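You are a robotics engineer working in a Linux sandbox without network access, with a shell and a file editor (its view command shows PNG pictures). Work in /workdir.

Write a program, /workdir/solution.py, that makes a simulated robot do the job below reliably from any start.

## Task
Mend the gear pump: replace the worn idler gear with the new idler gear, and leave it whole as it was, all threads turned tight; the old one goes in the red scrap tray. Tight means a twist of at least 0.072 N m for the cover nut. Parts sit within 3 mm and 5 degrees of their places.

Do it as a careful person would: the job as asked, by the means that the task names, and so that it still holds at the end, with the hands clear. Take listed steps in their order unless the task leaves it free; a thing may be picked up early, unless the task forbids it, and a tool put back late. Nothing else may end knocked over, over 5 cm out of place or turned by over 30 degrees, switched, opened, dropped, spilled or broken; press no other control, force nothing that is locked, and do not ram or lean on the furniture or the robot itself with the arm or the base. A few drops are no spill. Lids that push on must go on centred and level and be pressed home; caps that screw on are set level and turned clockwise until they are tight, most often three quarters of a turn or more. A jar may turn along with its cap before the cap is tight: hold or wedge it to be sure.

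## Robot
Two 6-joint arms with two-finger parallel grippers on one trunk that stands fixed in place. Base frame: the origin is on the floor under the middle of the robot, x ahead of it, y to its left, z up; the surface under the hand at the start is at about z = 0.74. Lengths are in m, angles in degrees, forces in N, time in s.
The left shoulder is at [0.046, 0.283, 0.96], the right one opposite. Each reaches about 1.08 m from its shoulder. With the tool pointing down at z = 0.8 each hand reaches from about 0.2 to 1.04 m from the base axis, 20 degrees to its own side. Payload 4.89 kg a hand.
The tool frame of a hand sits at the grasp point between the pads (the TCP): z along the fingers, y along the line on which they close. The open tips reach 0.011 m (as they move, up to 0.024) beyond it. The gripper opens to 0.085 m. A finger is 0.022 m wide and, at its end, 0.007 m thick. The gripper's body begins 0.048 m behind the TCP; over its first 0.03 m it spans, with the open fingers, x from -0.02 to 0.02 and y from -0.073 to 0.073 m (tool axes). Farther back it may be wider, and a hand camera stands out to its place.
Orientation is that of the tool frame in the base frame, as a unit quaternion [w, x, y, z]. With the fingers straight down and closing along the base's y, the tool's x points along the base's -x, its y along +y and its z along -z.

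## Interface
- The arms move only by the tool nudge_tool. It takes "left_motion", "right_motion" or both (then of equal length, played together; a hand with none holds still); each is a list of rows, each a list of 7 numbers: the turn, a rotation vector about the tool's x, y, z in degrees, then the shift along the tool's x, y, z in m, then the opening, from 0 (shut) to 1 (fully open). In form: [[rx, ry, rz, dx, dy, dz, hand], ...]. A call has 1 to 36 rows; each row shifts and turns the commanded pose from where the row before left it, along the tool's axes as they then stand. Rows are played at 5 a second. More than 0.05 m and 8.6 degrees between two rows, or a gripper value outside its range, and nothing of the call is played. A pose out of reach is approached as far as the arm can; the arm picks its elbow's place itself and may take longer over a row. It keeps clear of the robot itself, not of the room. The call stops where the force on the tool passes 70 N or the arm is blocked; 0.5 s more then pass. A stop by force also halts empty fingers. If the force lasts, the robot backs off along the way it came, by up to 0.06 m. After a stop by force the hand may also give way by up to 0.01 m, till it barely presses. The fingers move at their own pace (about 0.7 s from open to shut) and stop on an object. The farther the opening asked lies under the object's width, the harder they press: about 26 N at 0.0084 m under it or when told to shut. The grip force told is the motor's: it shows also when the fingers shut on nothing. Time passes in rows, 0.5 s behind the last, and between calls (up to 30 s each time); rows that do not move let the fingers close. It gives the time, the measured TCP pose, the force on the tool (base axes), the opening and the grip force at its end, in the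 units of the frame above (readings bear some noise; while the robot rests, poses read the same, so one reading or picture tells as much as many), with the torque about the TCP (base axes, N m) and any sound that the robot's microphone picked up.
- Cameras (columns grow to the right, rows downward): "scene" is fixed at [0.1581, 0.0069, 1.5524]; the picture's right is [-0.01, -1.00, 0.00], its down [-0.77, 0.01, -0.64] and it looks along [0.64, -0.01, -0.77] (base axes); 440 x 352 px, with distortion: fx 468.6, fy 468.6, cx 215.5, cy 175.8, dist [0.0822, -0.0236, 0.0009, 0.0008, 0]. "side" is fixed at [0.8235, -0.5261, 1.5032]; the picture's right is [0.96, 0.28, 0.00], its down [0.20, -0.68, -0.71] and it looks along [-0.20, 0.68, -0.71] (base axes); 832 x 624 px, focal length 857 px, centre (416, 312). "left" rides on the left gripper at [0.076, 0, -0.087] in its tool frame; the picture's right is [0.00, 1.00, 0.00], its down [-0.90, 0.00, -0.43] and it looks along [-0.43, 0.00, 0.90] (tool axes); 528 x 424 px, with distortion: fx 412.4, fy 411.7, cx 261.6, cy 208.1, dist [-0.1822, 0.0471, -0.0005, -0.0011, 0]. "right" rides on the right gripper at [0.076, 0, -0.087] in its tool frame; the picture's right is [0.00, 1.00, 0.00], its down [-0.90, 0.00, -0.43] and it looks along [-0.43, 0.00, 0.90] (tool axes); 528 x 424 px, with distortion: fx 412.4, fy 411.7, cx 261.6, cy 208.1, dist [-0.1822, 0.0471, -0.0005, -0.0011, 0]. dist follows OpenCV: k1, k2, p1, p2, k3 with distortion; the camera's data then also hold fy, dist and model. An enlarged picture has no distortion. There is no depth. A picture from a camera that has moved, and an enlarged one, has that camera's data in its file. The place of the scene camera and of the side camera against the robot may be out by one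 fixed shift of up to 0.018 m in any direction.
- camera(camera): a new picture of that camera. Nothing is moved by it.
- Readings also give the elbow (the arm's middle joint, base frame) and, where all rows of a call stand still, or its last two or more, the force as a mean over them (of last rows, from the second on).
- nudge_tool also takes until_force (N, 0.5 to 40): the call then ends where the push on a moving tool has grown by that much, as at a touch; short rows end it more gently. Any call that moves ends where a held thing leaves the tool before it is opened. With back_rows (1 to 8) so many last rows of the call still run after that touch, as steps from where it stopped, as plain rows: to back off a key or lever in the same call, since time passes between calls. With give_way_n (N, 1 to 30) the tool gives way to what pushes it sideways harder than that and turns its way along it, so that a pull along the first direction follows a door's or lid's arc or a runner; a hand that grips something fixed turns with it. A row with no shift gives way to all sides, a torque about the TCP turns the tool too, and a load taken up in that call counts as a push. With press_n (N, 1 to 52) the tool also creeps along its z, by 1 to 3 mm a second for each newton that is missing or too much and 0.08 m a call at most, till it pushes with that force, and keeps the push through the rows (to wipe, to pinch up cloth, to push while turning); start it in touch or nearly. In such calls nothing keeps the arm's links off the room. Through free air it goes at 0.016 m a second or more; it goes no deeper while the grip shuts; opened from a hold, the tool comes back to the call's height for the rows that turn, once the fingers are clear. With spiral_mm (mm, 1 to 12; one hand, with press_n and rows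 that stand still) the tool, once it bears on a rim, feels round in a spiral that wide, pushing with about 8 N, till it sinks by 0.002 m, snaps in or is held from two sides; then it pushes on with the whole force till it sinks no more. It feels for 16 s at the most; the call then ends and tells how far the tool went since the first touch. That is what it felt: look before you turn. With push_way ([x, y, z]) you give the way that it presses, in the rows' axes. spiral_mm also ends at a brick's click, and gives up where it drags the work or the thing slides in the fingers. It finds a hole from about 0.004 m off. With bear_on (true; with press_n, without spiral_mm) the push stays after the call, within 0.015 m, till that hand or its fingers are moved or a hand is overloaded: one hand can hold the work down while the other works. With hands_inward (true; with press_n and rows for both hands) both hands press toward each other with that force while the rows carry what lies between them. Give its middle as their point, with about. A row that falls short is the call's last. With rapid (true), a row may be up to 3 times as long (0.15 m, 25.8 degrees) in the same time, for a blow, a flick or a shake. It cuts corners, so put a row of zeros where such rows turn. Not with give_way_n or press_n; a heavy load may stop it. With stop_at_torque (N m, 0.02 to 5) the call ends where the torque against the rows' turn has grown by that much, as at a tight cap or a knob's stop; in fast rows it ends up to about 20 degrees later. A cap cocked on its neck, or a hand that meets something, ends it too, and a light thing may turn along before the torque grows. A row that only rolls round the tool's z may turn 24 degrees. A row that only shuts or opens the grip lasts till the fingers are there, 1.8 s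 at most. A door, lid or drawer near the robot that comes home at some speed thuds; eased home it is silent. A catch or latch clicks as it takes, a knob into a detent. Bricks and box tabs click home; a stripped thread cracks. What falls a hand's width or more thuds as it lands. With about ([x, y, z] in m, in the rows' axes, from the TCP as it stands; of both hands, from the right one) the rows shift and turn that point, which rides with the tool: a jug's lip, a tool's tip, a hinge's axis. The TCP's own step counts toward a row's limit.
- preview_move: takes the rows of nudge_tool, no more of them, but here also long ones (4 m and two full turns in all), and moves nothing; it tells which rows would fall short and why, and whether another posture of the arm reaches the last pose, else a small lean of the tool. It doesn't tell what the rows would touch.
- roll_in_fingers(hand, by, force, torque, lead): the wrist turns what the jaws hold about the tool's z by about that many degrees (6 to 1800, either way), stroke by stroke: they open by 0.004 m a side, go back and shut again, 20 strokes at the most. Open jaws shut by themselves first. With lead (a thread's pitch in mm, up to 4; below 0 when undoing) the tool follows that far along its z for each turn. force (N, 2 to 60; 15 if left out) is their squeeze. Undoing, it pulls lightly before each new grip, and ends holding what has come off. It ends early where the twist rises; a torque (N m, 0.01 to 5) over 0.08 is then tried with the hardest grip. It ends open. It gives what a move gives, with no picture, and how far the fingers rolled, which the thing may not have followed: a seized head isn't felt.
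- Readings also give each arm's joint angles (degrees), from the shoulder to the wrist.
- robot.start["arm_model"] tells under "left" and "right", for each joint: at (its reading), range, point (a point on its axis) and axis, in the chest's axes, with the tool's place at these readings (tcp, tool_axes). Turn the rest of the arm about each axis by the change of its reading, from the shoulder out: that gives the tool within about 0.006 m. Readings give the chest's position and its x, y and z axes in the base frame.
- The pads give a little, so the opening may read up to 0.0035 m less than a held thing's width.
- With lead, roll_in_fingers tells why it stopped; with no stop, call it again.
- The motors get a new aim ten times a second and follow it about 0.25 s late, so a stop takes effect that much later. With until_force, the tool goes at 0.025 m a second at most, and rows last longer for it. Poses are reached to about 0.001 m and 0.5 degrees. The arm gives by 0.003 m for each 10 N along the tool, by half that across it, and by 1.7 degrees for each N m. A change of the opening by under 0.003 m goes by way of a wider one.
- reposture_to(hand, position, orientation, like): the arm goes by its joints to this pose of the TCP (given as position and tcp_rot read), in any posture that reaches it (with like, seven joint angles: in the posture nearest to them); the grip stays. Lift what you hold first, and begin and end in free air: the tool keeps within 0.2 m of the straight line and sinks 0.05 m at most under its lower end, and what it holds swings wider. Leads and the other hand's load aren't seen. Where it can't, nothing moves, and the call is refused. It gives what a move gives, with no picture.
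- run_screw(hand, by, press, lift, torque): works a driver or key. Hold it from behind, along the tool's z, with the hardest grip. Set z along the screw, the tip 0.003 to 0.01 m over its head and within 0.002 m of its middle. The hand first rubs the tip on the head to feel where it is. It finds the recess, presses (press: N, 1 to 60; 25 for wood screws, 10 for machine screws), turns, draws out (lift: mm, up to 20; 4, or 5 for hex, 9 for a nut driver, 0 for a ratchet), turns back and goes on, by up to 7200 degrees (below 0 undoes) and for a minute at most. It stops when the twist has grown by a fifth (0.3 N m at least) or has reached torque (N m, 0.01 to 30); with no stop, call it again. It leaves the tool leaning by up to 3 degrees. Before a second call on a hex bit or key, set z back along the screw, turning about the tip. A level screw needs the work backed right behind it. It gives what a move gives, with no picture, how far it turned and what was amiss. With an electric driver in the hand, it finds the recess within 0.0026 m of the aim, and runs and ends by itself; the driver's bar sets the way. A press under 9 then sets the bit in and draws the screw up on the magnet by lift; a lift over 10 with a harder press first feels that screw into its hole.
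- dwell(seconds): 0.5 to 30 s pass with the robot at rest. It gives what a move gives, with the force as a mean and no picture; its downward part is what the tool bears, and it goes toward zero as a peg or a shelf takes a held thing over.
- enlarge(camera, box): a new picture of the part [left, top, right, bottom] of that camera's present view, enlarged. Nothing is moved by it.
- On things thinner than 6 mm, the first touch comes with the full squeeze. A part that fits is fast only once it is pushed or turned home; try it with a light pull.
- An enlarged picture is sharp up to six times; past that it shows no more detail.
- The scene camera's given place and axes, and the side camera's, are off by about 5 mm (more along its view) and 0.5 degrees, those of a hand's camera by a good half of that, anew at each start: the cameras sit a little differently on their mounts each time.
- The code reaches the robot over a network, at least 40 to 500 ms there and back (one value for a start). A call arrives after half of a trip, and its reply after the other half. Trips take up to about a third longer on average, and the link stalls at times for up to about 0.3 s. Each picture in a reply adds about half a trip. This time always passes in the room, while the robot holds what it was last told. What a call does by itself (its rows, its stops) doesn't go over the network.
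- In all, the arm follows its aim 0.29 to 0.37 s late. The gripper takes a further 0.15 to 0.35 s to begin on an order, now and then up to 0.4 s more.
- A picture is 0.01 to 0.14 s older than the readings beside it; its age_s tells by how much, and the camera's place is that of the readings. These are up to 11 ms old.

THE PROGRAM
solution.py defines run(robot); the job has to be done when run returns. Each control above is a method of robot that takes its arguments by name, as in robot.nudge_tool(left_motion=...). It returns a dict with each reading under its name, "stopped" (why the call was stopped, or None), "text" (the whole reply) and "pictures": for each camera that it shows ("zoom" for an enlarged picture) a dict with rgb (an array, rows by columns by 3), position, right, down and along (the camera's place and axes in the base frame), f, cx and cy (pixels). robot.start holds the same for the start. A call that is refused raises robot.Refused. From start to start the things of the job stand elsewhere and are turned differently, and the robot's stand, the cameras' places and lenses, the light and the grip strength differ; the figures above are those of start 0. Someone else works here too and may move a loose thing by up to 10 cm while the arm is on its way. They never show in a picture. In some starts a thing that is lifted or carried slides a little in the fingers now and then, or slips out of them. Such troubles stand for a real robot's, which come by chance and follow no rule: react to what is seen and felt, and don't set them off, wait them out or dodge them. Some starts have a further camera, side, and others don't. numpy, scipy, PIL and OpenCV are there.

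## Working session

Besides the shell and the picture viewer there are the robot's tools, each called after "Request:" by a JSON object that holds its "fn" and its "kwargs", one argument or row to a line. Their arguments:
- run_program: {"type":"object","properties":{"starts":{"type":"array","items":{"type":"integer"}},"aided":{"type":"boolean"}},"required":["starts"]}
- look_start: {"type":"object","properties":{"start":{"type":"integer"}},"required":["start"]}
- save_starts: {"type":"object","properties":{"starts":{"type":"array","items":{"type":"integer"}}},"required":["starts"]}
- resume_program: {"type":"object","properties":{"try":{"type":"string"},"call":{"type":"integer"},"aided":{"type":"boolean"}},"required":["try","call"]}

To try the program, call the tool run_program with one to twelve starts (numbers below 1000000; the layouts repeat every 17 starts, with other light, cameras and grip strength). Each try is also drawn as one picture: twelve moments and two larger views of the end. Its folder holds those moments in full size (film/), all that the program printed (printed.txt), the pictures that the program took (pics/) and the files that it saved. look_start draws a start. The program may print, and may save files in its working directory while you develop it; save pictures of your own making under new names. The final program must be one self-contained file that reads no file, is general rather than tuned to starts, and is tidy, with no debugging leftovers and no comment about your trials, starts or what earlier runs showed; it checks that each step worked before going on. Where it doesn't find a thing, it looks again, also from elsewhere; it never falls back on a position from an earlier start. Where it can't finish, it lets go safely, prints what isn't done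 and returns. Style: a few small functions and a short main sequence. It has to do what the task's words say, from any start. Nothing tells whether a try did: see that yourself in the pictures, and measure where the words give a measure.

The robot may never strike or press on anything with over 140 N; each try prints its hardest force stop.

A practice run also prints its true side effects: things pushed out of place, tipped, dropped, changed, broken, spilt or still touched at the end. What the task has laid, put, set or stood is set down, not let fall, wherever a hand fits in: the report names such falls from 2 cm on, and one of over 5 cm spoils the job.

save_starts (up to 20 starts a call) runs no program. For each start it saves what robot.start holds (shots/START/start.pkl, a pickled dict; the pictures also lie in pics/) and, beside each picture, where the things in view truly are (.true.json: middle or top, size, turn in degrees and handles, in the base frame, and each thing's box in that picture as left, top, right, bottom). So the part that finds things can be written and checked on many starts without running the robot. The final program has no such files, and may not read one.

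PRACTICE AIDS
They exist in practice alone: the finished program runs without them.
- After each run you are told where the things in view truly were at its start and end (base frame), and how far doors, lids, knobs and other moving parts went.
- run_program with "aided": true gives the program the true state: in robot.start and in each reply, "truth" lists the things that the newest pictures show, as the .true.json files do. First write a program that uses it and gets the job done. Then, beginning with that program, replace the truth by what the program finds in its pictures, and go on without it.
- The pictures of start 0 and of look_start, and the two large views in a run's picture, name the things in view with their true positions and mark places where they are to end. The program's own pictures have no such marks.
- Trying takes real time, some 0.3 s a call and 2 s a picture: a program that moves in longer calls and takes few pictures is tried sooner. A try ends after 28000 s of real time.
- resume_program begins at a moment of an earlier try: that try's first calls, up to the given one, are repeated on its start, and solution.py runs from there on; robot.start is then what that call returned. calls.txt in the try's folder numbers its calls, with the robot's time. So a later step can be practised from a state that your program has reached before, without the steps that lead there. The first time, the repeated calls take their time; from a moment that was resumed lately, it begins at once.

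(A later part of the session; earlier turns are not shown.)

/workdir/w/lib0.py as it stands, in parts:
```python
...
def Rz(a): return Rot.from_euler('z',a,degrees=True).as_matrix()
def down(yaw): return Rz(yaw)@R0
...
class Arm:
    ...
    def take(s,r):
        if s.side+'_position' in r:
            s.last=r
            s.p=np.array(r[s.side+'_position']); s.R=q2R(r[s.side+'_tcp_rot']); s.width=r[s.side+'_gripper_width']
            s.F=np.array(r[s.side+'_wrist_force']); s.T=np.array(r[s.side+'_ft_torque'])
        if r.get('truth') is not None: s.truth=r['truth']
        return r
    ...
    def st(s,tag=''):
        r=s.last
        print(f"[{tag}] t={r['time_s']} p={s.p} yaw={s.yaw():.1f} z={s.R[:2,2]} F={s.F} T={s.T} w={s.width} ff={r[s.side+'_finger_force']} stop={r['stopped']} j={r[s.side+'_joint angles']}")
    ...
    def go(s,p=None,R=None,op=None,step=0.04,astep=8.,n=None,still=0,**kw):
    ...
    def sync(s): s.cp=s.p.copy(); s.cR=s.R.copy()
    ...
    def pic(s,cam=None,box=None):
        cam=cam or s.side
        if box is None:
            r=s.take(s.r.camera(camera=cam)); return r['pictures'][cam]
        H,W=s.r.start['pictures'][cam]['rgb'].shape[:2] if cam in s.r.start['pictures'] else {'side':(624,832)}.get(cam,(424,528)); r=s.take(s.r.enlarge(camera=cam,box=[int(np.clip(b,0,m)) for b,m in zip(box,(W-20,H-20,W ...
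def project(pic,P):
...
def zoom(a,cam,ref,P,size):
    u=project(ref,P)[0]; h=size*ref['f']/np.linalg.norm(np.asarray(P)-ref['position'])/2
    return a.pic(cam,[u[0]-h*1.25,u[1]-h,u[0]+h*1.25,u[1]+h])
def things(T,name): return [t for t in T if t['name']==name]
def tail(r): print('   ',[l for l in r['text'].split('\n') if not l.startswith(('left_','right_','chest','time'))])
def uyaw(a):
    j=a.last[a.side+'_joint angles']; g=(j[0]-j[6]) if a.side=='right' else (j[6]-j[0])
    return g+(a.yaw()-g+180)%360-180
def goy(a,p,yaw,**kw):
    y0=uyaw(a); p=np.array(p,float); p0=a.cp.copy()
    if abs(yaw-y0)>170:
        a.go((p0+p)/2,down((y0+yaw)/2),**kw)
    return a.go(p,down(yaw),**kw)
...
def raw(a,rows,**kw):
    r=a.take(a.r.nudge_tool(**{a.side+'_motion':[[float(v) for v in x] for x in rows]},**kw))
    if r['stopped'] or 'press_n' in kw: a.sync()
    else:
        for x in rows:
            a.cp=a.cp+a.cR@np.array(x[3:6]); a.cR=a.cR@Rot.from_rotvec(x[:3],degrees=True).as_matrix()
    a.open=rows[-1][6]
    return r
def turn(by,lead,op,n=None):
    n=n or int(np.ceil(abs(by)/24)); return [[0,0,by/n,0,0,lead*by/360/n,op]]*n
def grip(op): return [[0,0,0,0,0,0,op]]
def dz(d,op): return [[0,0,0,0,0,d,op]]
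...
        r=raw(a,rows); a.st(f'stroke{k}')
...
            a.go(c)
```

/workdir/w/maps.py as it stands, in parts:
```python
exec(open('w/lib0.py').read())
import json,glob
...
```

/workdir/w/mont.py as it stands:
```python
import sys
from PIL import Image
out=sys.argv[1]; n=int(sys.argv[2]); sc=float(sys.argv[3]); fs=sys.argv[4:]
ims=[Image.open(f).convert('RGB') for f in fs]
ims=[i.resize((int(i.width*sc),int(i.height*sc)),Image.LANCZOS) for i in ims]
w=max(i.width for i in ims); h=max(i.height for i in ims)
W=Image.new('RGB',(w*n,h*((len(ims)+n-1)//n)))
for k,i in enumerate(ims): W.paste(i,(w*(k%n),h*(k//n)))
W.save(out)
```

```bash
cd /workdir; grep -n -E "19[0-9]\.[0-9] s" runs/006_start2/calls.txt; python3 - <<'EOF'
s=open('w/lib0.py').read()
s=s.replace("r=s.take(s.r.enlarge(camera=cam,box=[int(b) for b in box]))","H,W=s.r.start['pictures'][cam]['rgb'].shape[:2] if cam in s.r.start['pictures'] else {'side':(624,832)}.get(cam,(424,528)); r=s.take(s.r.enlarge(camera=cam,box=[int(np.clip(b,0,m)) for b,m in zip(box,(W-20,H-20,W,H))]))")
s=s[:s.index('def unscrew')]+'''def unscrew(a,first=7,fresh=True):
    for k in range(12):
        rows=(grip(0.27)+turn(300,0,0.27) if k or not fresh else [])+grip(0)+turn(-300,0.00125,0)
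        r=raw(a,rows); a.st(f'stroke{k}')
        if k+1>=first:
            c=a.cp.copy()
            r=raw(a,dz(-0.0015,0)*6,until_force=8); a.st('tug')
            if not r['stopped']: break
            a.go(c)
'''
open('w/lib0.py','w').write(s)
EOF
cat > w/e5.py <<'EOF'
def run(robot):
    a=Arm(robot,'left'); a.open=0
    C=np.array([0.62,0.362,0]); yaw=0
    P=lambda x,y,z: C+Rz(yaw)@[x,y,z]
    park=[P(-0.10+0.035*i,-0.125,0) for i in range(4)]
    N=[P(sx*0.04,sy*0.03,0) for sx in(-1,1) for sy in (-1,1)]
    y0=-150+yaw
    for i in (2,3):
        if i==3:
            goy(a,N[i]+[0,0,0.89],y0,op=0.27,astep=8.5)
            a.go(N[i]+[0,0,0.8535],step=0.02,still=2); a.st('at')
            unscrew(a)
        else:
            a.go(N[i]+[0,0,0.8577],down(150)); unscrew(a,2,False)
        a.go(a.cp+[0,0,0.03],step=0.02); a.st('lifted')
        goy(a,park[i]+[0,0,0.90],yaw+90)
        a.go(park[i]+[0,0,0.772]); a.st()
        r=a.go(park[i]+[0,0,0.76],step=0.002,until_force=3); a.st('down')
        a.go(op=0.3); a.go(a.cp+[0,0,0.13])
    goy(a,P(0,0,0.90),yaw,op=0.45); p=a.pic()
    a.go(P(0,0,0.852),step=0.02); a.st(); a.go(op=0); a.st('cover')
    r=a.go(P(0,0,0.88),step=0.004,until_force=15,still=2); a.st('cover up'); p=a.pic()
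    if r['stopped']: return
    a.go(P(0,0,0.91)); a.go(P(0.10,-0.11,0.91)); a.go(P(0.10,-0.11,0.785)); a.st()
    r=a.go(P(0.10,-0.11,0.76),step=0.002,until_force=5); a.st('down')
    a.go(op=0.45); a.go(a.cp+[0,0,0.13]); a.pic()
    for y in (0,90):
        goy(a,P(0,0,0.90),yaw+y,op=1); a.st(); p=a.pic(); zoom(a,a.side,p,P(0,0,0.818),0.07)
    goy(a,P(0.06,0,0.93),yaw); a.st(); p=a.pic(); zoom(a,a.side,p,P(0,0,0.818),0.07)
    print(a.truth)
EOF
cat w/lib0.py w/e5.py > solution.py
```

```text
44:44 190.6 s nudge_tool
45:45 199.0 s nudge_tool
```

Request:
{"fn": "resume_program", "kwargs": {
  "try": "runs/006_start2",
  "call": 45,
  "aided": true
}}

```text
start 2: the program ran to its end; ended at 340 s after 52 calls; force stops 0; side effects: none; picture: runs/007_start2/film.png
truly, at the start (base frame, m): new idler gear middle [0.643, 0.511, 0.79], turned -10.0 degrees; pump cover middle [0.62, 0.362, 0.827], turned 0.0 degrees; cover nut middle [0.58, 0.332, 0.836], turned 0.0 degrees; cover nut middle [0.58, 0.392, 0.836], turned 0.0 degrees; cover nut middle [0.66, 0.332, 0.836], turned 0.0 degrees; cover nut middle [0.66, 0.392, 0.836], turned 0.0 degrees; scrap top [0.463, 0.351, 0.744], turned -4.0 degrees; red scrap tray middle [0.463, 0.351, 0.755], turned -4.0 degrees; leaflet middle [0.655, 0.666, 0.873], turned 4.0 degrees; gear block middle [0.702, 0.5, 0.758], turned -10.0 degrees
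truly, at the end (base frame, m): drive gear middle [0.604, 0.362, 0.795], turned 0.0 degrees; new idler gear middle [0.643, 0.511, 0.79], turned -10.0 degrees; pump cover middle [0.719, 0.251, 0.749], turned 0.0 degrees; cover nut middle [0.52, 0.237, 0.75], turned -120.0 degrees; cover nut middle [0.556, 0.237, 0.75], turned -120.0 degrees; cover nut middle [0.591, 0.235, 0.75], turned -120.0 degrees; cover nut middle [0.625, 0.239, 0.75], turned -120.0 degrees; worn idler gear middle [0.635, 0.362, 0.804], turned 18.0 degrees; scrap top [0.463, 0.351, 0.744], turned -4.0 degrees; gear block middle [0.702, 0.5, 0.758], turned -10.0 degrees; red scrap tray middle [0.463, 0.351, 0.755], turned -4.0 degrees; leaflet middle [0.655, 0.666, 0.873], turned 4.0 degrees
31] yaw=0.0 z=[-4.  4.] F=[0.7 0.6 0.1] Tz=0.01 w=0.0383 ff=0.0  
[cover] t=317.1 p=[0.6213 0.362  0.8532] yaw=0.0 z=[-2.  4.] F=[0.21, -0.18, 0.23] Tz=0.03 w=0.0229 ff=27.8  
[cover up] t=319.9 p=[0.6205 0.3617 0.8808] yaw=0.0 z=[-4.  4.] F=[-0.16, 0.18, -4.74] Tz=-0.03 w=0.0229 ff=28.0  
[] t=324.5 p=[0.7194 0.2509 0.7857] yaw=0.0 z=[-2.  4.] F=[ 0.4 -0.4 -4.4] Tz=0.0 w=0.0229 ff=27.6  
[down] t=326.9 p=[0.7206 0.2511 0.7753] yaw=0.0 z=[-4.  4.] F=[ 0.8 -0.5 -4.3] Tz=-0.02 w=0.0229 ff=27.5 stopped in row 8 (left hand): the force on the tool changed by as much 
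[] t=332.5 p=[0.6221 0.362  0.8994] yaw=0.0 z=[ 6. -4.] F=[ 1.1 -0.6  0.1] Tz=0.0 w=0.0852 ff=0.1  
[] t=336.2 p=[0.6195 0.3627 0.8995] yaw=90.1 z=[4. 1.] F=[ 0.4  0.8 -0.5] Tz=-0.02 w=0.0852 ff=0.0  
[] t=339.9 p=[0.6788 0.3621 0.9298] yaw=0.1 z=[-2. -4.] F=[ 0.1  0.1 -0.3] Tz=0.01 w=0.0852 ff=0.1  
[{'name': 'drive gear', 'centre': [0.604, 0.362, 0.795], 'size': [0.037, 0.036, 0.069], 'yaw': 0.0, 'tilt': 0, 'foot_top_z': [0.761, 0.83]}, {'name': 'new idler gear', 'centre': [0.643, 0.511, 0.79], 'size': [0.037, 0.036, 0.052], 'yaw': -10.0, 'tilt': 0, 'foot_top_z': [0.764, 0.816]}, {'name': 'pump cover', 'centre': [0.719, 0.251, 0.749], 'size': [0.098, 0.078, 0.019], 'yaw': 0.0, 'tilt': 0, 'foot_top_z': [0.74, 0.759]}, {'name': 'cover nut', 'centre': [0.52, 0.237, 0.75], 'size': [0.016, 0.016, 0.02], 'yaw': -120.0, 'tilt': 0, 'foot_top_z': [0.74, 0.76]}, {'name': 'cover nut', 'centre': [0.556, 0.237, 0.75], 'size': [0.016, 0.016, 0.02], 'yaw': -120.0, 'tilt': 0, 'foot_top_z': [0.74, 0.76]}, {'name': 'cover nut', 'centre': [0.591, 0.235, 0.75], 'size': [0.016, 0.016, 0.02], 'yaw': -120.0, 'tilt': 0, 'foot_top_z': [0.74, 0.76]}, {'name': 'cover nut', 'centre': [0.625, 0.239, 0.75], 'size': [0.016, 0.016, 0.02], 'yaw': -120.0, 'tilt': 0, 'foot_top_z': [0.74, 0.76]}, {'name': 'worn idler gear', 'centre': [0.635, 0.362, 0.804], 'size': [0.037, 0.036, 0.052], 'yaw': 18.0, 'tilt': 0, 'foot_top_z': [0.778, 0.83]}, {'name': 'scrap', 'top': [0.463, 0.351, 0.744], 'size': [0.114, 0.144], 'yaw': -4.0}, {'name': 'gear block', 'centre': [0.702, 0.5, 0.758], 'size': [0.17, 0.05, 0.036], 'yaw': -10.0, 'tilt': 0, 'foot_top_z': [0.74, 0.776]}, {'name': 'red scrap tray', 'centre': [0.463, 0.351, 0.755], 'size': [0.12, 0.15, 0.03], 'yaw': -4.0, 'tilt': 0, 'foot_top_z': [0.74, 0.77]}, {'name':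 'leaflet', 'centre': [0.655, 0.666, 0.873], 'size': [0.42, 0.193, 0.265], 'yaw': 4.0, 'tilt': 0, 'foot_top_z': [0.74, 1.005]}]
```

```bash
cd /workdir; d=$(ls -d runs/* | tail -1); echo $d; cut -c1-150 $d/printed.txt | grep -v stroke | head -n 32; tail -3 $d/calls.txt;  python3 w/mont.py w/m.png 3 1 $(ls $d/pics/*.png | tail -n 9)
```

```text
runs/007_start2
[tug] t=217.4 p=[0.6605 0.3319 0.8621] yaw=149.5 z=[-6. -0.] F=[-0.5  0.4 -0.5] Tz=-0.03 w=0.0128 ff=27.8 stopped in row 4 (left hand): the force on t
[tug] t=228.7 p=[0.6599 0.3316 0.8697] yaw=149.6 z=[4. 1.] F=[-0.5 -0.2 -0.1] Tz=-0.01 w=0.0128 ff=27.7  
[lifted] t=229.9 p=[0.6594 0.3313 0.9002] yaw=149.5 z=[4. 1.] F=[ 0.7  0.7 -0.1] Tz=0.0 w=0.0128 ff=27.3  
[] t=234.0 p=[0.5911 0.2355 0.7726] yaw=90.2 z=[8. 3.] F=[-0.2  0.7 -0.8] Tz=0.02 w=0.0128 ff=28.0  
[down] t=235.6 p=[0.5908 0.2356 0.7677] yaw=90.2 z=[8. 3.] F=[-0.6  0.6  0.5] Tz=-0.01 w=0.0128 ff=27.6 stopped in row 5 (left hand): the force on the
[at] t=248.1 p=[0.6598 0.3925 0.8507] yaw=-150.1 z=[-4. -1.] F=[0.09, -0.13, -0.1] Tz=0.02 w=0.0232 ff=0.0  
[tug] t=300.8 p=[0.6604 0.3925 0.8697] yaw=149.9 z=[ 3. -5.] F=[-0.9 -1.3  0.8] Tz=-0.01 w=0.0128 ff=27.6  
[lifted] t=302.0 p=[0.6599 0.3926 0.8999] yaw=149.9 z=[-2. -1.] F=[-0.1 -0.4  0.5] Tz=0.01 w=0.0128 ff=27.7  
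[] t=306.1 p=[0.6244 0.2383 0.772 ] yaw=90.0 z=[-1. -4.] F=[-0.2  0.1 -0.7] Tz=0.0 w=0.0128 ff=27.8  
[down] t=307.6 p=[0.6252 0.238  0.7701] yaw=90.0 z=[-1. -4.] F=[ 0.7 -0.5  1. ] Tz=-0.01 w=0.0128 ff=27.7 stopped in row 4 (left hand): the force on t
[] t=315.5 p=[0.6212 0.362  0.8531] yaw=0.0 z=[-4.  4.] F=[0.7 0.6 0.1] Tz=0.01 w=0.0383 ff=0.0  
[cover] t=317.1 p=[0.6213 0.362  0.8532] yaw=0.0 z=[-2.  4.] F=[0.21, -0.18, 0.23] Tz=0.03 w=0.0229 ff=27.8  
[cover up] t=319.9 p=[0.6205 0.3617 0.8808] yaw=0.0 z=[-4.  4.] F=[-0.16, 0.18, -4.74] Tz=-0.03 w=0.0229 ff=28.0  
[] t=324.5 p=[0.7194 0.2509 0.7857] yaw=0.0 z=[-2.  4.] F=[ 0.4 -0.4 -4.4] Tz=0.0 w=0.0229 ff=27.6  
[down] t=326.9 p=[0.7206 0.2511 0.7753] yaw=0.0 z=[-4.  4.] F=[ 0.8 -0.5 -4.3] Tz=-0.02 w=0.0229 ff=27.5 stopped in row 8 (left hand): the force on th
[] t=332.5 p=[0.6221 0.362  0.8994] yaw=0.0 z=[ 6. -4.] F=[ 1.1 -0.6  0.1] Tz=0.0 w=0.0852 ff=0.1  
[] t=336.2 p=[0.6195 0.3627 0.8995] yaw=90.1 z=[4. 1.] F=[ 0.4  0.8 -0.5] Tz=-0.02 w=0.0852 ff=0.0  
[] t=339.9 p=[0.6788 0.3621 0.9298] yaw=0.1 z=[-2. -4.] F=[ 0.1  0.1 -0.3] Tz=0.01 w=0.0852 ff=0.1  
[{'name': 'drive gear', 'centre': [0.604, 0.362, 0.795], 'size': [0.037, 0.036, 0.069], 'yaw': 0.0, 'tilt': 0, 'foot_top_z': [0.761, 0.83]}, {'name': 
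95 339.9 s nudge_tool
96 340.0 s camera
97 340.2 s enlarge
```

View /workdir/w/m.png

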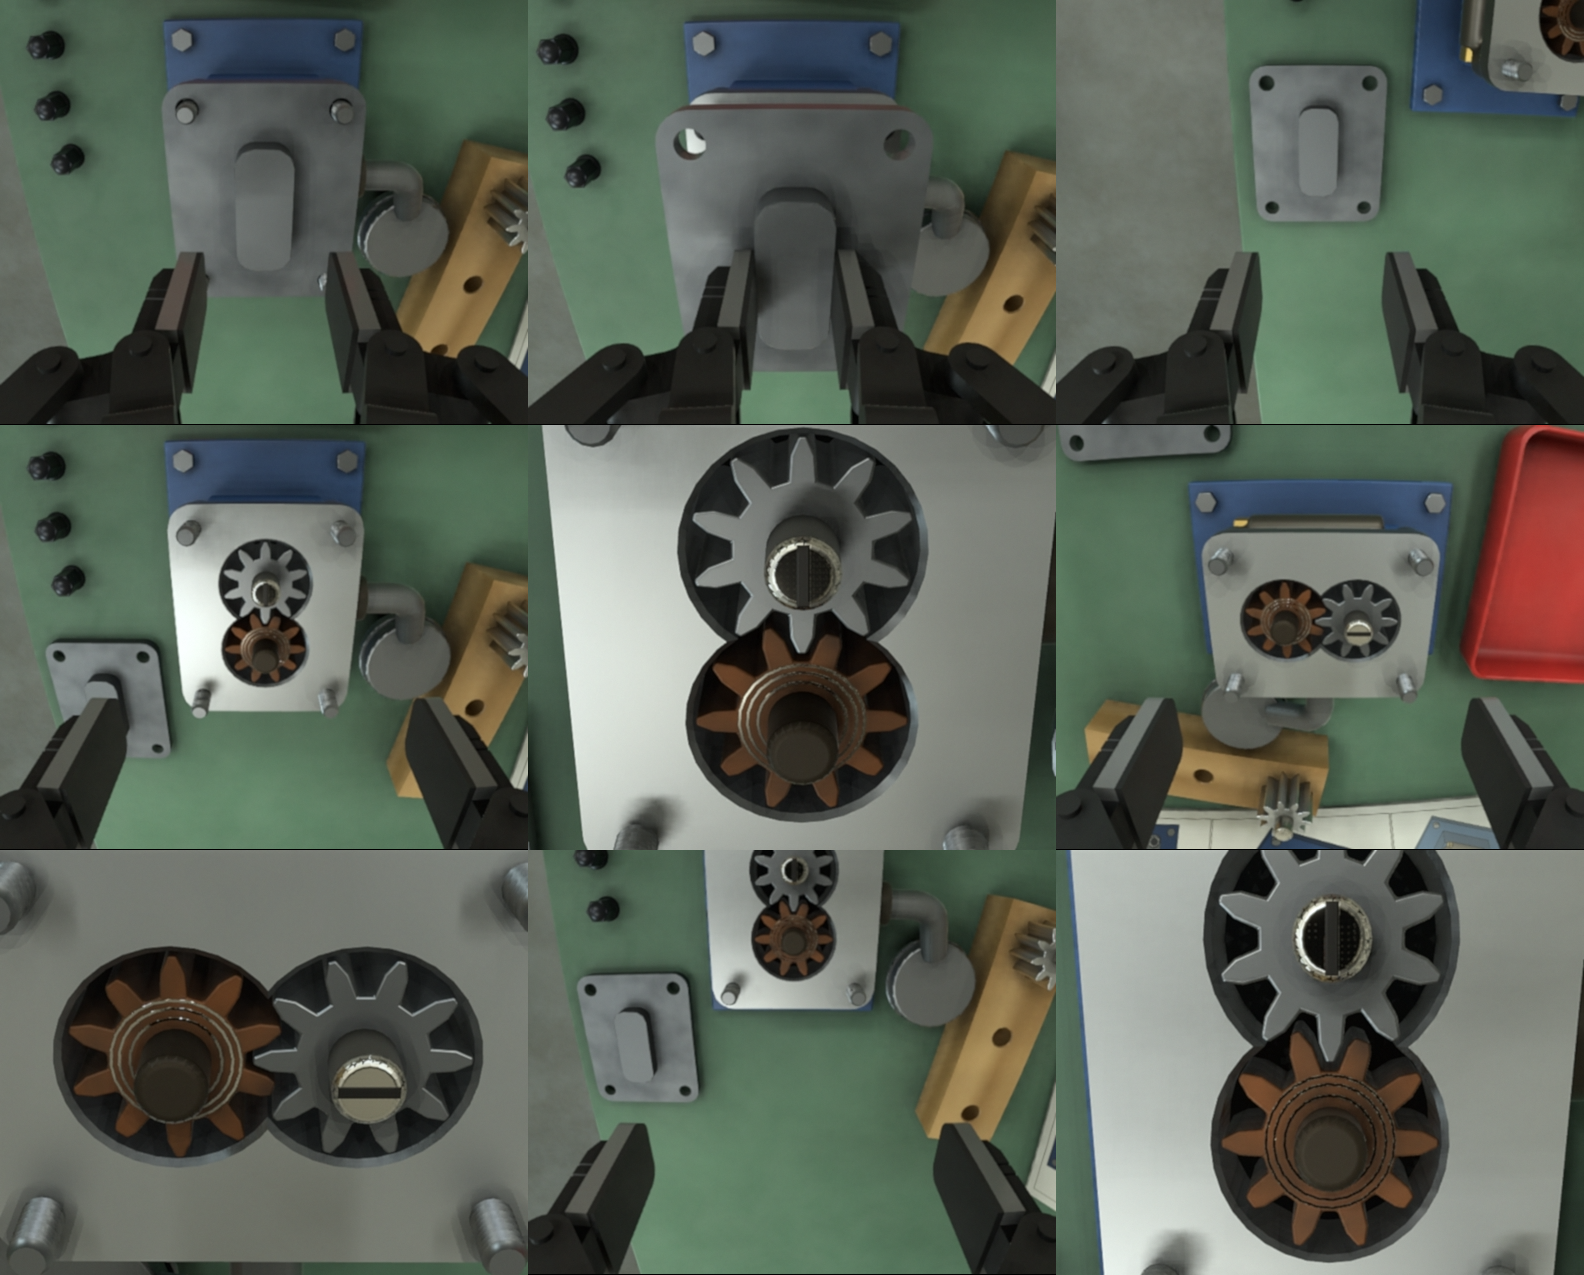

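```bash
cd /workdir; cat >> w/lib0.py <<'EOF'
def settle(a,p,R,n=3,gain=1.0):
    p=np.array(p,float); log=[]
    for i in range(n+1):
        e=p-a.p; rv=Rot.from_matrix(R@a.R.T).as_rotvec()
        log.append(f"{(e*1000).round(1)}{np.degrees(rv).round(1)}")
        if i==n or np.linalg.norm(e[:2])<0.0002: break
        a.go(a.cp+e*gain,Rot.from_rotvec(rv*(np.abs(rv)>0.006)).as_matrix()@a.cR,still=1)
    print('   settle',' '.join(log))
def tr(a,name): print('   truth',[(t['centre'],t['yaw'],t['tilt']) for t in things(a.truth,name)])
EOF
cat > w/e6.py <<'EOF'
def run(robot):
    a=Arm(robot,'left')
    C=np.array([0.62,0.362,0]); yaw=0
    P=lambda x,y,z: C+Rz(yaw)@[x,y,z]
    def at(p,y,**kw):
        a.sync(); goy(a,p,y,still=1,**kw); settle(a,p,down(y))
    at(P(0.0155,0,0.87),0,op=0.3)
    a.go(a.cp+[0,0,0.8445-0.87],step=0.015,still=1); a.st(); a.go(op=0); a.st('worn')
    r=a.go(a.cp+[0,0,0.05],step=0.004,until_force=15); a.st('up'); p=a.pic(); zoom(a,a.side,p,a.p-[0,0,0.035],0.06); tr(a,'worn idler gear')
    a.sync(); a.go([0.463,0.351,0.91]); a.go([0.463,0.351,0.816]); a.go([0.463,0.351,0.79],step=0.002,until_force=3); a.st('tray')
    a.go(op=0.5); a.go(a.cp+[0,0,0.11]); a.pic(); tr(a,'worn idler gear')
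    a.sync(); goy(a,P(0.0,0,0.90),0,op=1); p=a.pic(); zoom(a,a.side,p,P(0,0,0.818),0.07); tr(a,'drive gear')
    G=np.array([0.643,0.511,0])
    at(G+[0.06,0,0.90],0); p=a.pic(); zoom(a,a.side,p,G+[0,0,0.80],0.05)
    at(G+[0,0,0.86],0,op=0.3); p=a.pic(); zoom(a,a.side,p,G+[0,0,0.80],0.05)
    a.go(a.cp+[0,0,0.8305-0.86],step=0.015,still=1); a.st(); a.go(op=0); a.st('new')
    r=a.go(a.cp+[0,0,0.02],step=0.004,until_force=15); a.go(a.cp+[0,0,0.06]); a.st('up'); p=a.pic(); zoom(a,a.side,p,a.p-[0,0,0.035],0.06); tr(a,'new idler gear')
    at(P(0.0155,0,0.895),-8); a.go(a.cp+[0,0,0.877-0.895],still=1); settle(a,P(0.0155,0,0.877),down(-8));  p=a.pic(); zoom(a,a.side,p,a.p-[0,0,0.045],0.07); tr(a,'new idler gear')
    r=a.go(a.cp+[0,0,-0.04],step=0.002,until_force=6); a.st('in'); p=a.pic(); tr(a,'new idler gear'); tr(a,'drive gear')
    if a.p[2]>0.848: return
    a.go(op=0.3); a.go(a.cp+[0,0,0.055]); p=a.pic(); zoom(a,a.side,p,P(0,0,0.818),0.07); tr(a,'new idler gear'); tr(a,'drive gear')
    K=np.array([0.719,0.251,0])
    a.sync(); a.go(K+[0,0,0.90],op=0.45); at(K+[0,0,0.82],0); a.pic(); a.go(a.cp+[0,0,0.774-0.82],still=1); a.go(op=0); a.st('cover')
    a.go(a.cp+[0,0,0.11]); a.pic();  tr(a,'pump cover')
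    at(P(0,0,0.878),0); a.pic(); tr(a,'pump cover')
    r=a.go(a.cp+[0,0,-0.035],step=0.002,until_force=10); a.st('on'); a.pic(); tr(a,'pump cover')
    if a.p[2]>0.856: return
    a.go(op=0.45); a.go(a.cp+[0,0,0.05]); a.pic(); tr(a,'pump cover')
    K=np.array([0.52,0.237,0])
    a.sync(); a.go(K+[0,0,0.90],down(90),op=0.3); at(K+[0,0,0.81],90); p=a.pic(); zoom(a,a.side,p,K+[0,0,0.75],0.035); a.go(a.cp+[0,0,0.768-0.81],still=1); a.go(op=0); a.st('nut')
    a.go(a.cp+[0,0,0.11]); at(P(-0.04,-0.03,0.875),150); p=a.pic(); zoom(a,a.side,p,a.p-[0,0,0.03],0.05); tr(a,'cover nut')
    r=a.go(a.cp+[0,0,-0.025],step=0.0015,until_force=4); a.st('nut on'); a.pic(); tr(a,'cover nut')
EOF
cat w/lib0.py w/e6.py > solution.py
```

```text
(no output)
```

Request:
{"fn": "resume_program", "kwargs": {
  "try": "runs/007_start2",
  "call": 95,
  "aided": true
}}

```text
start 2: the program ran to its end; ended at 453 s after 90 calls; force stops 0; side effects: gp nut is still touched; picture: runs/008_start2/film.png
truly, at the start (base frame, m): new idler gear middle [0.643, 0.511, 0.79], turned -10.0 degrees; pump cover middle [0.62, 0.362, 0.827], turned 0.0 degrees; cover nut middle [0.58, 0.332, 0.836], turned 0.0 degrees; cover nut middle [0.58, 0.392, 0.836], turned 0.0 degrees; cover nut middle [0.66, 0.332, 0.836], turned 0.0 degrees; cover nut middle [0.66, 0.392, 0.836], turned 0.0 degrees; scrap top [0.463, 0.351, 0.744], turned -4.0 degrees; red scrap tray middle [0.463, 0.351, 0.755], turned -4.0 degrees; leaflet middle [0.655, 0.666, 0.873], turned 4.0 degrees; gear block middle [0.702, 0.5, 0.758], turned -10.0 degrees
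truly, at the end (base frame, m): new idler gear middle [0.636, 0.362, 0.804], turned -19.0 degrees; pump cover middle [0.62, 0.362, 0.827], turned 0.0 degrees; cover nut middle [0.58, 0.332, 0.842], turned -60.0 degrees; cover nut middle [0.556, 0.237, 0.75], turned -120.0 degrees; cover nut middle [0.591, 0.235, 0.75], turned -120.0 degrees; cover nut middle [0.625, 0.239, 0.75], turned -120.0 degrees; worn idler gear middle [0.464, 0.352, 0.77], turned 18.0 degrees; scrap top [0.463, 0.351, 0.744], turned -4.0 degrees; red scrap tray middle [0.463, 0.351, 0.755], turned -4.0 degrees; gear block middle [0.702, 0.5, 0.758], turned -10.0 degrees; leaflet middle [0.655, 0.666, 0.873], turned 4.0 degrees
 0.8301] yaw=0.2 z=[2. 8.] F=[-0.09, -0.25, -0.04] Tz=-0.02 w=0.0114 ff=28.5  
[up] t=383.7 p=[0.643  0.5103 0.9115] yaw=0.2 z=[-0.  6.] F=[-0.4  0.4 -2. ] Tz=-0.01 w=0.0114 ff=27.6  
   truth [([0.642, 0.51, 0.871], -10.0, 0)]
   settle [ 1.1 -0.7  0.2][ 0.5  0.1 -0.2] [ 0.1 -0.3 -0.4][-0.1  0.2  0.3] [-0.6  0.2  0.4][-0.1  0.2  0.3] [-0.2  1.1  0. ][-0.1  0.2  0.3]
   settle [-0.4  1.   0.2][-0.1  0.2  0.3] [ 0.  -0.3 -0.1][-0.1  0.2  0.3] [ 0.  -0.3 -0.1][-0.1  0.2  0.3] [ 0.  -0.3 -0.1][-0.1  0.2  0.3]
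   truth [([0.635, 0.362, 0.837], -19.0, 0)]
[in] t=401.6 p=[0.6357 0.3619 0.8441] yaw=-8.3 z=[8. 1.] F=[ 1.8 -0.5 -1.9] Tz=0.03 w=0.0114 ff=27.6 stopped in row 20 (left hand): the force on the tool changed by as muc 
   truth [([0.635, 0.362, 0.804], -19.0, 1)]
   truth [([0.604, 0.362, 0.795], 0.0, 0)]
   truth [([0.635, 0.362, 0.804], -19.0, 0)]
   truth [([0.604, 0.362, 0.795], 0.0, 0)]
   settle [ 0.4 -0.4  0.6][ 0.1  0.5 -0.1] [ 0.2 -0.5  0.5][ 0.3 -0.2 -0.1] [0.7 0.6 0.8][ 0.3 -0.2 -0.1] [-1.   0.2 -0.3][ 0.3 -0.2 -0.1]
[cover] t=415.1 p=[0.7202 0.2517 0.7743] yaw=0.1 z=[-4. -6.] F=[0.21, -0.35, 0.26] Tz=0.01 w=0.0226 ff=27.8  
   truth [([0.719, 0.252, 0.861], 0.0, 0)]
   settle [2.1 0.9 2. ][-0.2  0.  -0.1] [-0.4 -0.1 -0.4][-0.2  0.  -0.1] [-0.5 -0.2  0. ][-0.2  0.  -0.1] [-0.4  0.7  0.6][-0.2  0.  -0.1]
   truth [([0.619, 0.362, 0.853], 0.0, 1)]
[on] t=426.6 p=[0.6212 0.3621 0.8522] yaw=0.1 z=[2. 0.] F=[-0.4  0.5 -2.6] Tz=0.0 w=0.0226 ff=27.8 stopped in row 17 (left hand): the force on the tool changed by as muc 
   truth [([0.62, 0.362, 0.828], 0.0, 0)]
   truth [([0.62, 0.362, 0.827], 0.0, 0)]
   settle [-1.  -0.9  0.2][-0.  -0.3  0.1] [0.7 0.2 0. ][-0.  -0.3  0.1] [-0.3  1.  -0.2][-0.  -0.3  0.1] [ 0.  -0.4 -0.1][-0.  -0.3  0.1]
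[nut] t=441.8 p=[0.5187 0.2365 0.7694] yaw=89.9 z=[-6.  0.] F=[-0.1, -0.13, -0.03] Tz=0.03 w=0.0129 ff=27.7  
   settle [1.9 0.5 0.5][ 0.1 -0.1  0.1] [-0.5  0.8  0.5][ 0.1 -0.1  0.3] [ 0.5 -1.  -0.9][ 0.1 -0.1  0.3] [ 0.3 -0.6  0.2][ 0.1 -0.1  0.3]
   truth [([0.579, 0.333, 0.855], -60.0, 0), ([0.556, 0.237, 0.75], -120.0, 0), ([0.591, 0.235, 0.75], -120.0, 0), ([0.625, 0.239, 0.75], -120.0, 0)]
[nut on] t=452.7 p=[0.5801 0.332  0.8627] yaw=149.7 z=[-2.  1.] F=[0.8 1.2 1. ] Tz=-0.02 w=0.0129 ff=28.0 stopped in row 10 (left hand): the force on the tool changed by as muc 
   truth [([0.58, 0.332, 0.842], -60.0, 0), ([0.556, 0.237, 0.75], -120.0, 0), ([0.591, 0.235, 0.75], -120.0, 0), ([0.625, 0.239, 0.75], -120.0, 0)]
```

```bash
cd /workdir; d=$(ls -d runs/* | tail -1); echo $d; cut -c1-170 $d/printed.txt | head -n 36; tail -3 $d/calls.txt; ls $d/pics/*.png | wc -l
```

```text
runs/008_start2
   settle [-1.9 -0.7  0.8][-0.5  0.1 -0.2] [ 0.3  1.2 -0.2][ 0.  -0.1 -0.2] [ 0.7 -0.6 -0.3][ 0.  -0.1 -0.2] [-0.3  0.2 -0.2][ 0.  -0.2 -0.2]
[] t=348.3 p=[0.6354 0.3617 0.8445] yaw=0.2 z=[-4. -0.] F=[-0.6  1.   0.7] Tz=-0.01 w=0.0262 ff=0.0  
[worn] t=350.1 p=[0.6354 0.3617 0.8446] yaw=0.2 z=[-2. -2.] F=[0.03, -0.12, 0.03] Tz=0.01 w=0.0119 ff=27.7  
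[up] t=353.6 p=[0.634  0.3622 0.8944] yaw=0.2 z=[-4. -0.] F=[-0.2  0.1 -0.5] Tz=0.0 w=0.0119 ff=28.3  
   truth [([0.634, 0.362, 0.853], 18.0, 0)]
[tray] t=359.0 p=[0.4637 0.3521 0.8112] yaw=0.2 z=[-4. -0.] F=[ 0.7 -0.6 -2.1] Tz=0.01 w=0.0119 ff=27.4 stopped in row 5 (left hand): the force on the tool changed by as 
   truth [([0.464, 0.352, 0.77], 18.0, 0)]
   truth [([0.604, 0.362, 0.795], 0.0, 0)]
   settle [ 0.2 -0.4 -1.8][ 0.1 -0.3  0.2] [ 0.   1.4 -0.1][ 0.1 -0.2  0.2] [ 0.5 -0.2  0.1][ 0.1 -0.2  0.2] [-1.2  0.7  0. ][ 0.1 -0.3  0.2]
   settle [-0.9 -0.1 -0.7][-0.3  0.1 -0.2] [0.6 0.  0.4][-0.3  0.  -0.2] [0.5 0.  0.4][-0.3  0.1 -0.2] [-1.  -0.4 -0.8][-0.3  0.1 -0.2]
[] t=378.8 p=[0.6439 0.5109 0.8301] yaw=0.2 z=[-0.  6.] F=[-0.7 -0.2 -0.4] Tz=-0.01 w=0.0252 ff=0.1  
[new] t=380.4 p=[0.644  0.511  0.8301] yaw=0.2 z=[2. 8.] F=[-0.09, -0.25, -0.04] Tz=-0.02 w=0.0114 ff=28.5  
[up] t=383.7 p=[0.643  0.5103 0.9115] yaw=0.2 z=[-0.  6.] F=[-0.4  0.4 -2. ] Tz=-0.01 w=0.0114 ff=27.6  
   truth [([0.642, 0.51, 0.871], -10.0, 0)]
   settle [ 1.1 -0.7  0.2][ 0.5  0.1 -0.2] [ 0.1 -0.3 -0.4][-0.1  0.2  0.3] [-0.6  0.2  0.4][-0.1  0.2  0.3] [-0.2  1.1  0. ][-0.1  0.2  0.3]
   settle [-0.4  1.   0.2][-0.1  0.2  0.3] [ 0.  -0.3 -0.1][-0.1  0.2  0.3] [ 0.  -0.3 -0.1][-0.1  0.2  0.3] [ 0.  -0.3 -0.1][-0.1  0.2  0.3]
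   truth [([0.635, 0.362, 0.837], -19.0, 0)]
[in] t=401.6 p=[0.6357 0.3619 0.8441] yaw=-8.3 z=[8. 1.] F=[ 1.8 -0.5 -1.9] Tz=0.03 w=0.0114 ff=27.6 stopped in row 20 (left hand): the force on the tool changed by as mu
   truth [([0.635, 0.362, 0.804], -19.0, 1)]
   truth [([0.604, 0.362, 0.795], 0.0, 0)]
   truth [([0.635, 0.362, 0.804], -19.0, 0)]
   truth [([0.604, 0.362, 0.795], 0.0, 0)]
   settle [ 0.4 -0.4  0.6][ 0.1  0.5 -0.1] [ 0.2 -0.5  0.5][ 0.3 -0.2 -0.1] [0.7 0.6 0.8][ 0.3 -0.2 -0.1] [-1.   0.2 -0.3][ 0.3 -0.2 -0.1]
[cover] t=415.1 p=[0.7202 0.2517 0.7743] yaw=0.1 z=[-4. -6.] F=[0.21, -0.35, 0.26] Tz=0.01 w=0.0226 ff=27.8  
   truth [([0.719, 0.252, 0.861], 0.0, 0)]
   settle [2.1 0.9 2. ][-0.2  0.  -0.1] [-0.4 -0.1 -0.4][-0.2  0.  -0.1] [-0.5 -0.2  0. ][-0.2  0.  -0.1] [-0.4  0.7  0.6][-0.2  0.  -0.1]
   truth [([0.619, 0.362, 0.853], 0.0, 1)]
[on] t=426.6 p=[0.6212 0.3621 0.8522] yaw=0.1 z=[2. 0.] F=[-0.4  0.5 -2.6] Tz=0.0 w=0.0226 ff=27.8 stopped in row 17 (left hand): the force on the tool changed by as muc 
   truth [([0.62, 0.362, 0.828], 0.0, 0)]
   truth [([0.62, 0.362, 0.827], 0.0, 0)]
   settle [-1.  -0.9  0.2][-0.  -0.3  0.1] [0.7 0.2 0. ][-0.  -0.3  0.1] [-0.3  1.  -0.2][-0.  -0.3  0.1] [ 0.  -0.4 -0.1][-0.  -0.3  0.1]
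[nut] t=441.8 p=[0.5187 0.2365 0.7694] yaw=89.9 z=[-6.  0.] F=[-0.1, -0.13, -0.03] Tz=0.03 w=0.0129 ff=27.7  
   settle [1.9 0.5 0.5][ 0.1 -0.1  0.1] [-0.5  0.8  0.5][ 0.1 -0.1  0.3] [ 0.5 -1.  -0.9][ 0.1 -0.1  0.3] [ 0.3 -0.6  0.2][ 0.1 -0.1  0.3]
   truth [([0.579, 0.333, 0.855], -60.0, 0), ([0.556, 0.237, 0.75], -120.0, 0), ([0.591, 0.235, 0.75], -120.0, 0), ([0.625, 0.239, 0.75], -120.0, 0)]
[nut on] t=452.7 p=[0.5801 0.332  0.8627] yaw=149.7 z=[-2.  1.] F=[0.8 1.2 1. ] Tz=-0.02 w=0.0129 ff=28.0 stopped in row 10 (left hand): the force on the tool changed by 
   truth [([0.58, 0.332, 0.842], -60.0, 0), ([0.556, 0.237, 0.75], -120.0, 0), ([0.591, 0.235, 0.75], -120.0, 0), ([0.625, 0.239, 0.75], -120.0, 0)]
183 449.9 s enlarge
184 452.7 s nudge_tool
185 452.8 s camera
26
```

```bash
cd /workdir; cat > w/e7.py <<'EOF'
def run(robot):
    a=Arm(robot,'left'); a.open=0
    a.go([0.58,0.332,0.8617],still=2); a.st('press')
    for k in range(5):
        rows=(grip(0.27)+turn(-300,0,0.27) if k else [])+grip(0)+turn(300,0.00125,0)+grip(0)*2
        r=raw(a,rows,stop_at_torque=0.1); a.st(f'stroke{k}'); tail(r)
        if k in (0,1,4): a.pic(); tr(a,'cover nut')
        if r['stopped']: break
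    raw(a,grip(0.27)+turn(-300,0,0.27)+grip(0))
    for k in range(30):
        r=raw(a,turn(15,0.00125,0,2)+grip(0)); a.st(f'step{k}')
        if uyaw(a)<-149: raw(a,grip(0.27)+turn(-300,0,0.27)+grip(0))
        if abs(a.T[2])>0.07: 
            t=[raw(a,grip(0))['left_ft_torque'][2] for i in range(3)]; print(t)
            if abs(np.mean(t))>0.06: break
    a.pic(); tr(a,'cover nut')
    for k in range(12):
        r=raw(a,turn(4,0.00125,0,1)+grip(0)); a.st(f'fine{k}'); tail(r)
        t=[raw(a,grip(0))['left_ft_torque'][2] for i in range(2)]; print(t)
    a.pic(); tr(a,'cover nut')
EOF
cat w/lib0.py w/e7.py > solution.py
```

```text
(no output)
```

Request:
{"fn": "resume_program", "kwargs": {
  "try": "runs/008_start2",
  "call": 184,
  "aided": true
}}

```text
start 2: the program ran to its end; ended at 582 s after 76 calls; force stops 0; side effects: gp nut is still touched; picture: runs/009_start2/film.png
truly, at the start (base frame, m): new idler gear middle [0.643, 0.511, 0.79], turned -10.0 degrees; pump cover middle [0.62, 0.362, 0.827], turned 0.0 degrees; cover nut middle [0.58, 0.332, 0.836], turned 0.0 degrees; cover nut middle [0.58, 0.392, 0.836], turned 0.0 degrees; cover nut middle [0.66, 0.332, 0.836], turned 0.0 degrees; cover nut middle [0.66, 0.392, 0.836], turned 0.0 degrees; scrap top [0.463, 0.351, 0.744], turned -4.0 degrees; red scrap tray middle [0.463, 0.351, 0.755], turned -4.0 degrees; leaflet middle [0.655, 0.666, 0.873], turned 4.0 degrees; gear block middle [0.702, 0.5, 0.758], turned -10.0 degrees
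truly, at the end (base frame, m): drive gear middle [0.604, 0.362, 0.795], turned 0.0 degrees; new idler gear middle [0.635, 0.362, 0.804], turned -19.0 degrees; pump cover middle [0.62, 0.362, 0.827], turned 0.0 degrees; cover nut middle [0.58, 0.332, 0.836], turned -125.0 degrees; cover nut middle [0.556, 0.237, 0.75], turned -120.0 degrees; cover nut middle [0.591, 0.235, 0.75], turned -120.0 degrees; cover nut middle [0.625, 0.239, 0.75], turned -120.0 degrees; worn idler gear middle [0.464, 0.352, 0.77], turned 18.0 degrees; scrap top [0.463, 0.351, 0.744], turned -4.0 degrees; red scrap tray middle [0.463, 0.351, 0.755], turned -4.0 degrees; gear block middle [0.702, 0.5, 0.758], turned -10.0 degrees; leaflet middle [0.655, 0.666, 0.873], turned 4.0 degrees
0.235, 0.75], -120.0, 0), ([0.625, 0.239, 0.75], -120.0, 0)]
[fine0] t=543.4 p=[0.5799 0.3329 0.8571] yaw=86.2 z=[ 1. -1.] F=[1.6 3.1 0.1] Tz=0.25 w=0.0133 ff=28.2  
    ["left joints allow a turn about the tool's z of: [250.0, -90.0]"]
[0.11, 0.06]
[fine1] t=546.6 p=[0.5799 0.3327 0.8572] yaw=82.5 z=[4. 1.] F=[ 3.1  2.7 -0.1] Tz=0.31 w=0.0137 ff=27.7  
    ["left joints allow a turn about the tool's z of: [250.0, -90.0]"]
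[0.16, 0.17]
[fine2] t=549.9 p=[0.5798 0.3325 0.8573] yaw=78.2 z=[ 7. -2.] F=[ 5.5  0.  -0.5] Tz=0.25 w=0.014 ff=27.7  
    ["left joints allow a turn about the tool's z of: [240.0, -100.0]"]
[0.15, 0.12]
[fine3] t=553.1 p=[0.5799 0.3325 0.8575] yaw=74.4 z=[ 2. -3.] F=[4.3 2.1 0.5] Tz=0.2 w=0.014 ff=27.8  
    ["left joints allow a turn about the tool's z of: [240.0, -100.0]"]
[0.11, 0.15]
[fine4] t=556.4 p=[0.5801 0.3323 0.8579] yaw=70.4 z=[ 5. -4.] F=[ 3.4 -1.4  0.7] Tz=0.18 w=0.0143 ff=27.6  
    ["left joints allow a turn about the tool's z of: [240.0, -110.0]"]
[0.16, 0.11]
[fine5] t=559.6 p=[0.5801 0.3321 0.858 ] yaw=66.2 z=[4. 1.] F=[1.5 2.6 2.9] Tz=0.1 w=0.0151 ff=27.8  
    ["left joints allow a turn about the tool's z of: [230.0, -110.0]"]
[0.11, 0.07]
[fine6] t=563.0 p=[0.5801 0.3319 0.8581] yaw=62.3 z=[3. 2.] F=[1.7 2.3 3.1] Tz=0.14 w=0.0151 ff=27.8  
    ["left joints allow a turn about the tool's z of: [230.0, -110.0]"]
[0.09, 0.07]
[fine7] t=566.3 p=[0.5801 0.3318 0.8582] yaw=58.2 z=[ 2. -3.] F=[-0.4 -0.1  3.4] Tz=0.12 w=0.0151 ff=27.8  
    ["left joints allow a turn about the tool's z of: [220.0, -120.0]"]
[0.09, 0.04]
[fine8] t=569.5 p=[0.58   0.3317 0.8583] yaw=54.3 z=[ 2. -4.] F=[0.1 0.  2.8] Tz=0.1 w=0.0151 ff=28.3  
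    ["left joints allow a turn about the tool's z of: [220.0, -120.0]"]
[0.06, 0.02]
[fine9] t=572.8 p=[0.5799 0.3317 0.8584] yaw=50.1 z=[-1. -3.] F=[0.7 0.  2.6] Tz=0.09 w=0.0151 ff=27.9  
    ["left joints allow a turn about the tool's z of: [220.0, -130.0]"]
[0.03, 0.01]
[fine10] t=576.2 p=[0.5798 0.3316 0.8584] yaw=46.2 z=[-1. -3.] F=[-0.6 -0.2  2.7] Tz=0.05 w=0.0151 ff=27.7  
    ["left joints allow a turn about the tool's z of: [210.0, -130.0]"]
[0.03, 0.03]
[fine11] t=579.5 p=[0.5797 0.3315 0.8584] yaw=42.2 z=[ 1. -2.] F=[-0.3 -0.1  2.8] Tz=-0.03 w=0.0145 ff=28.4  
    ["left joints allow a turn about the tool's z of: [210.0, -130.0]"]
[0.03, -0.01]
   truth [([0.58, 0.332, 0.836], -125.0, 0), ([0.556, 0.237, 0.75], -120.0, 0), ([0.591, 0.235, 0.75], -120.0, 0), ([0.625, 0.239, 0.75], -120.0, 0)]
```

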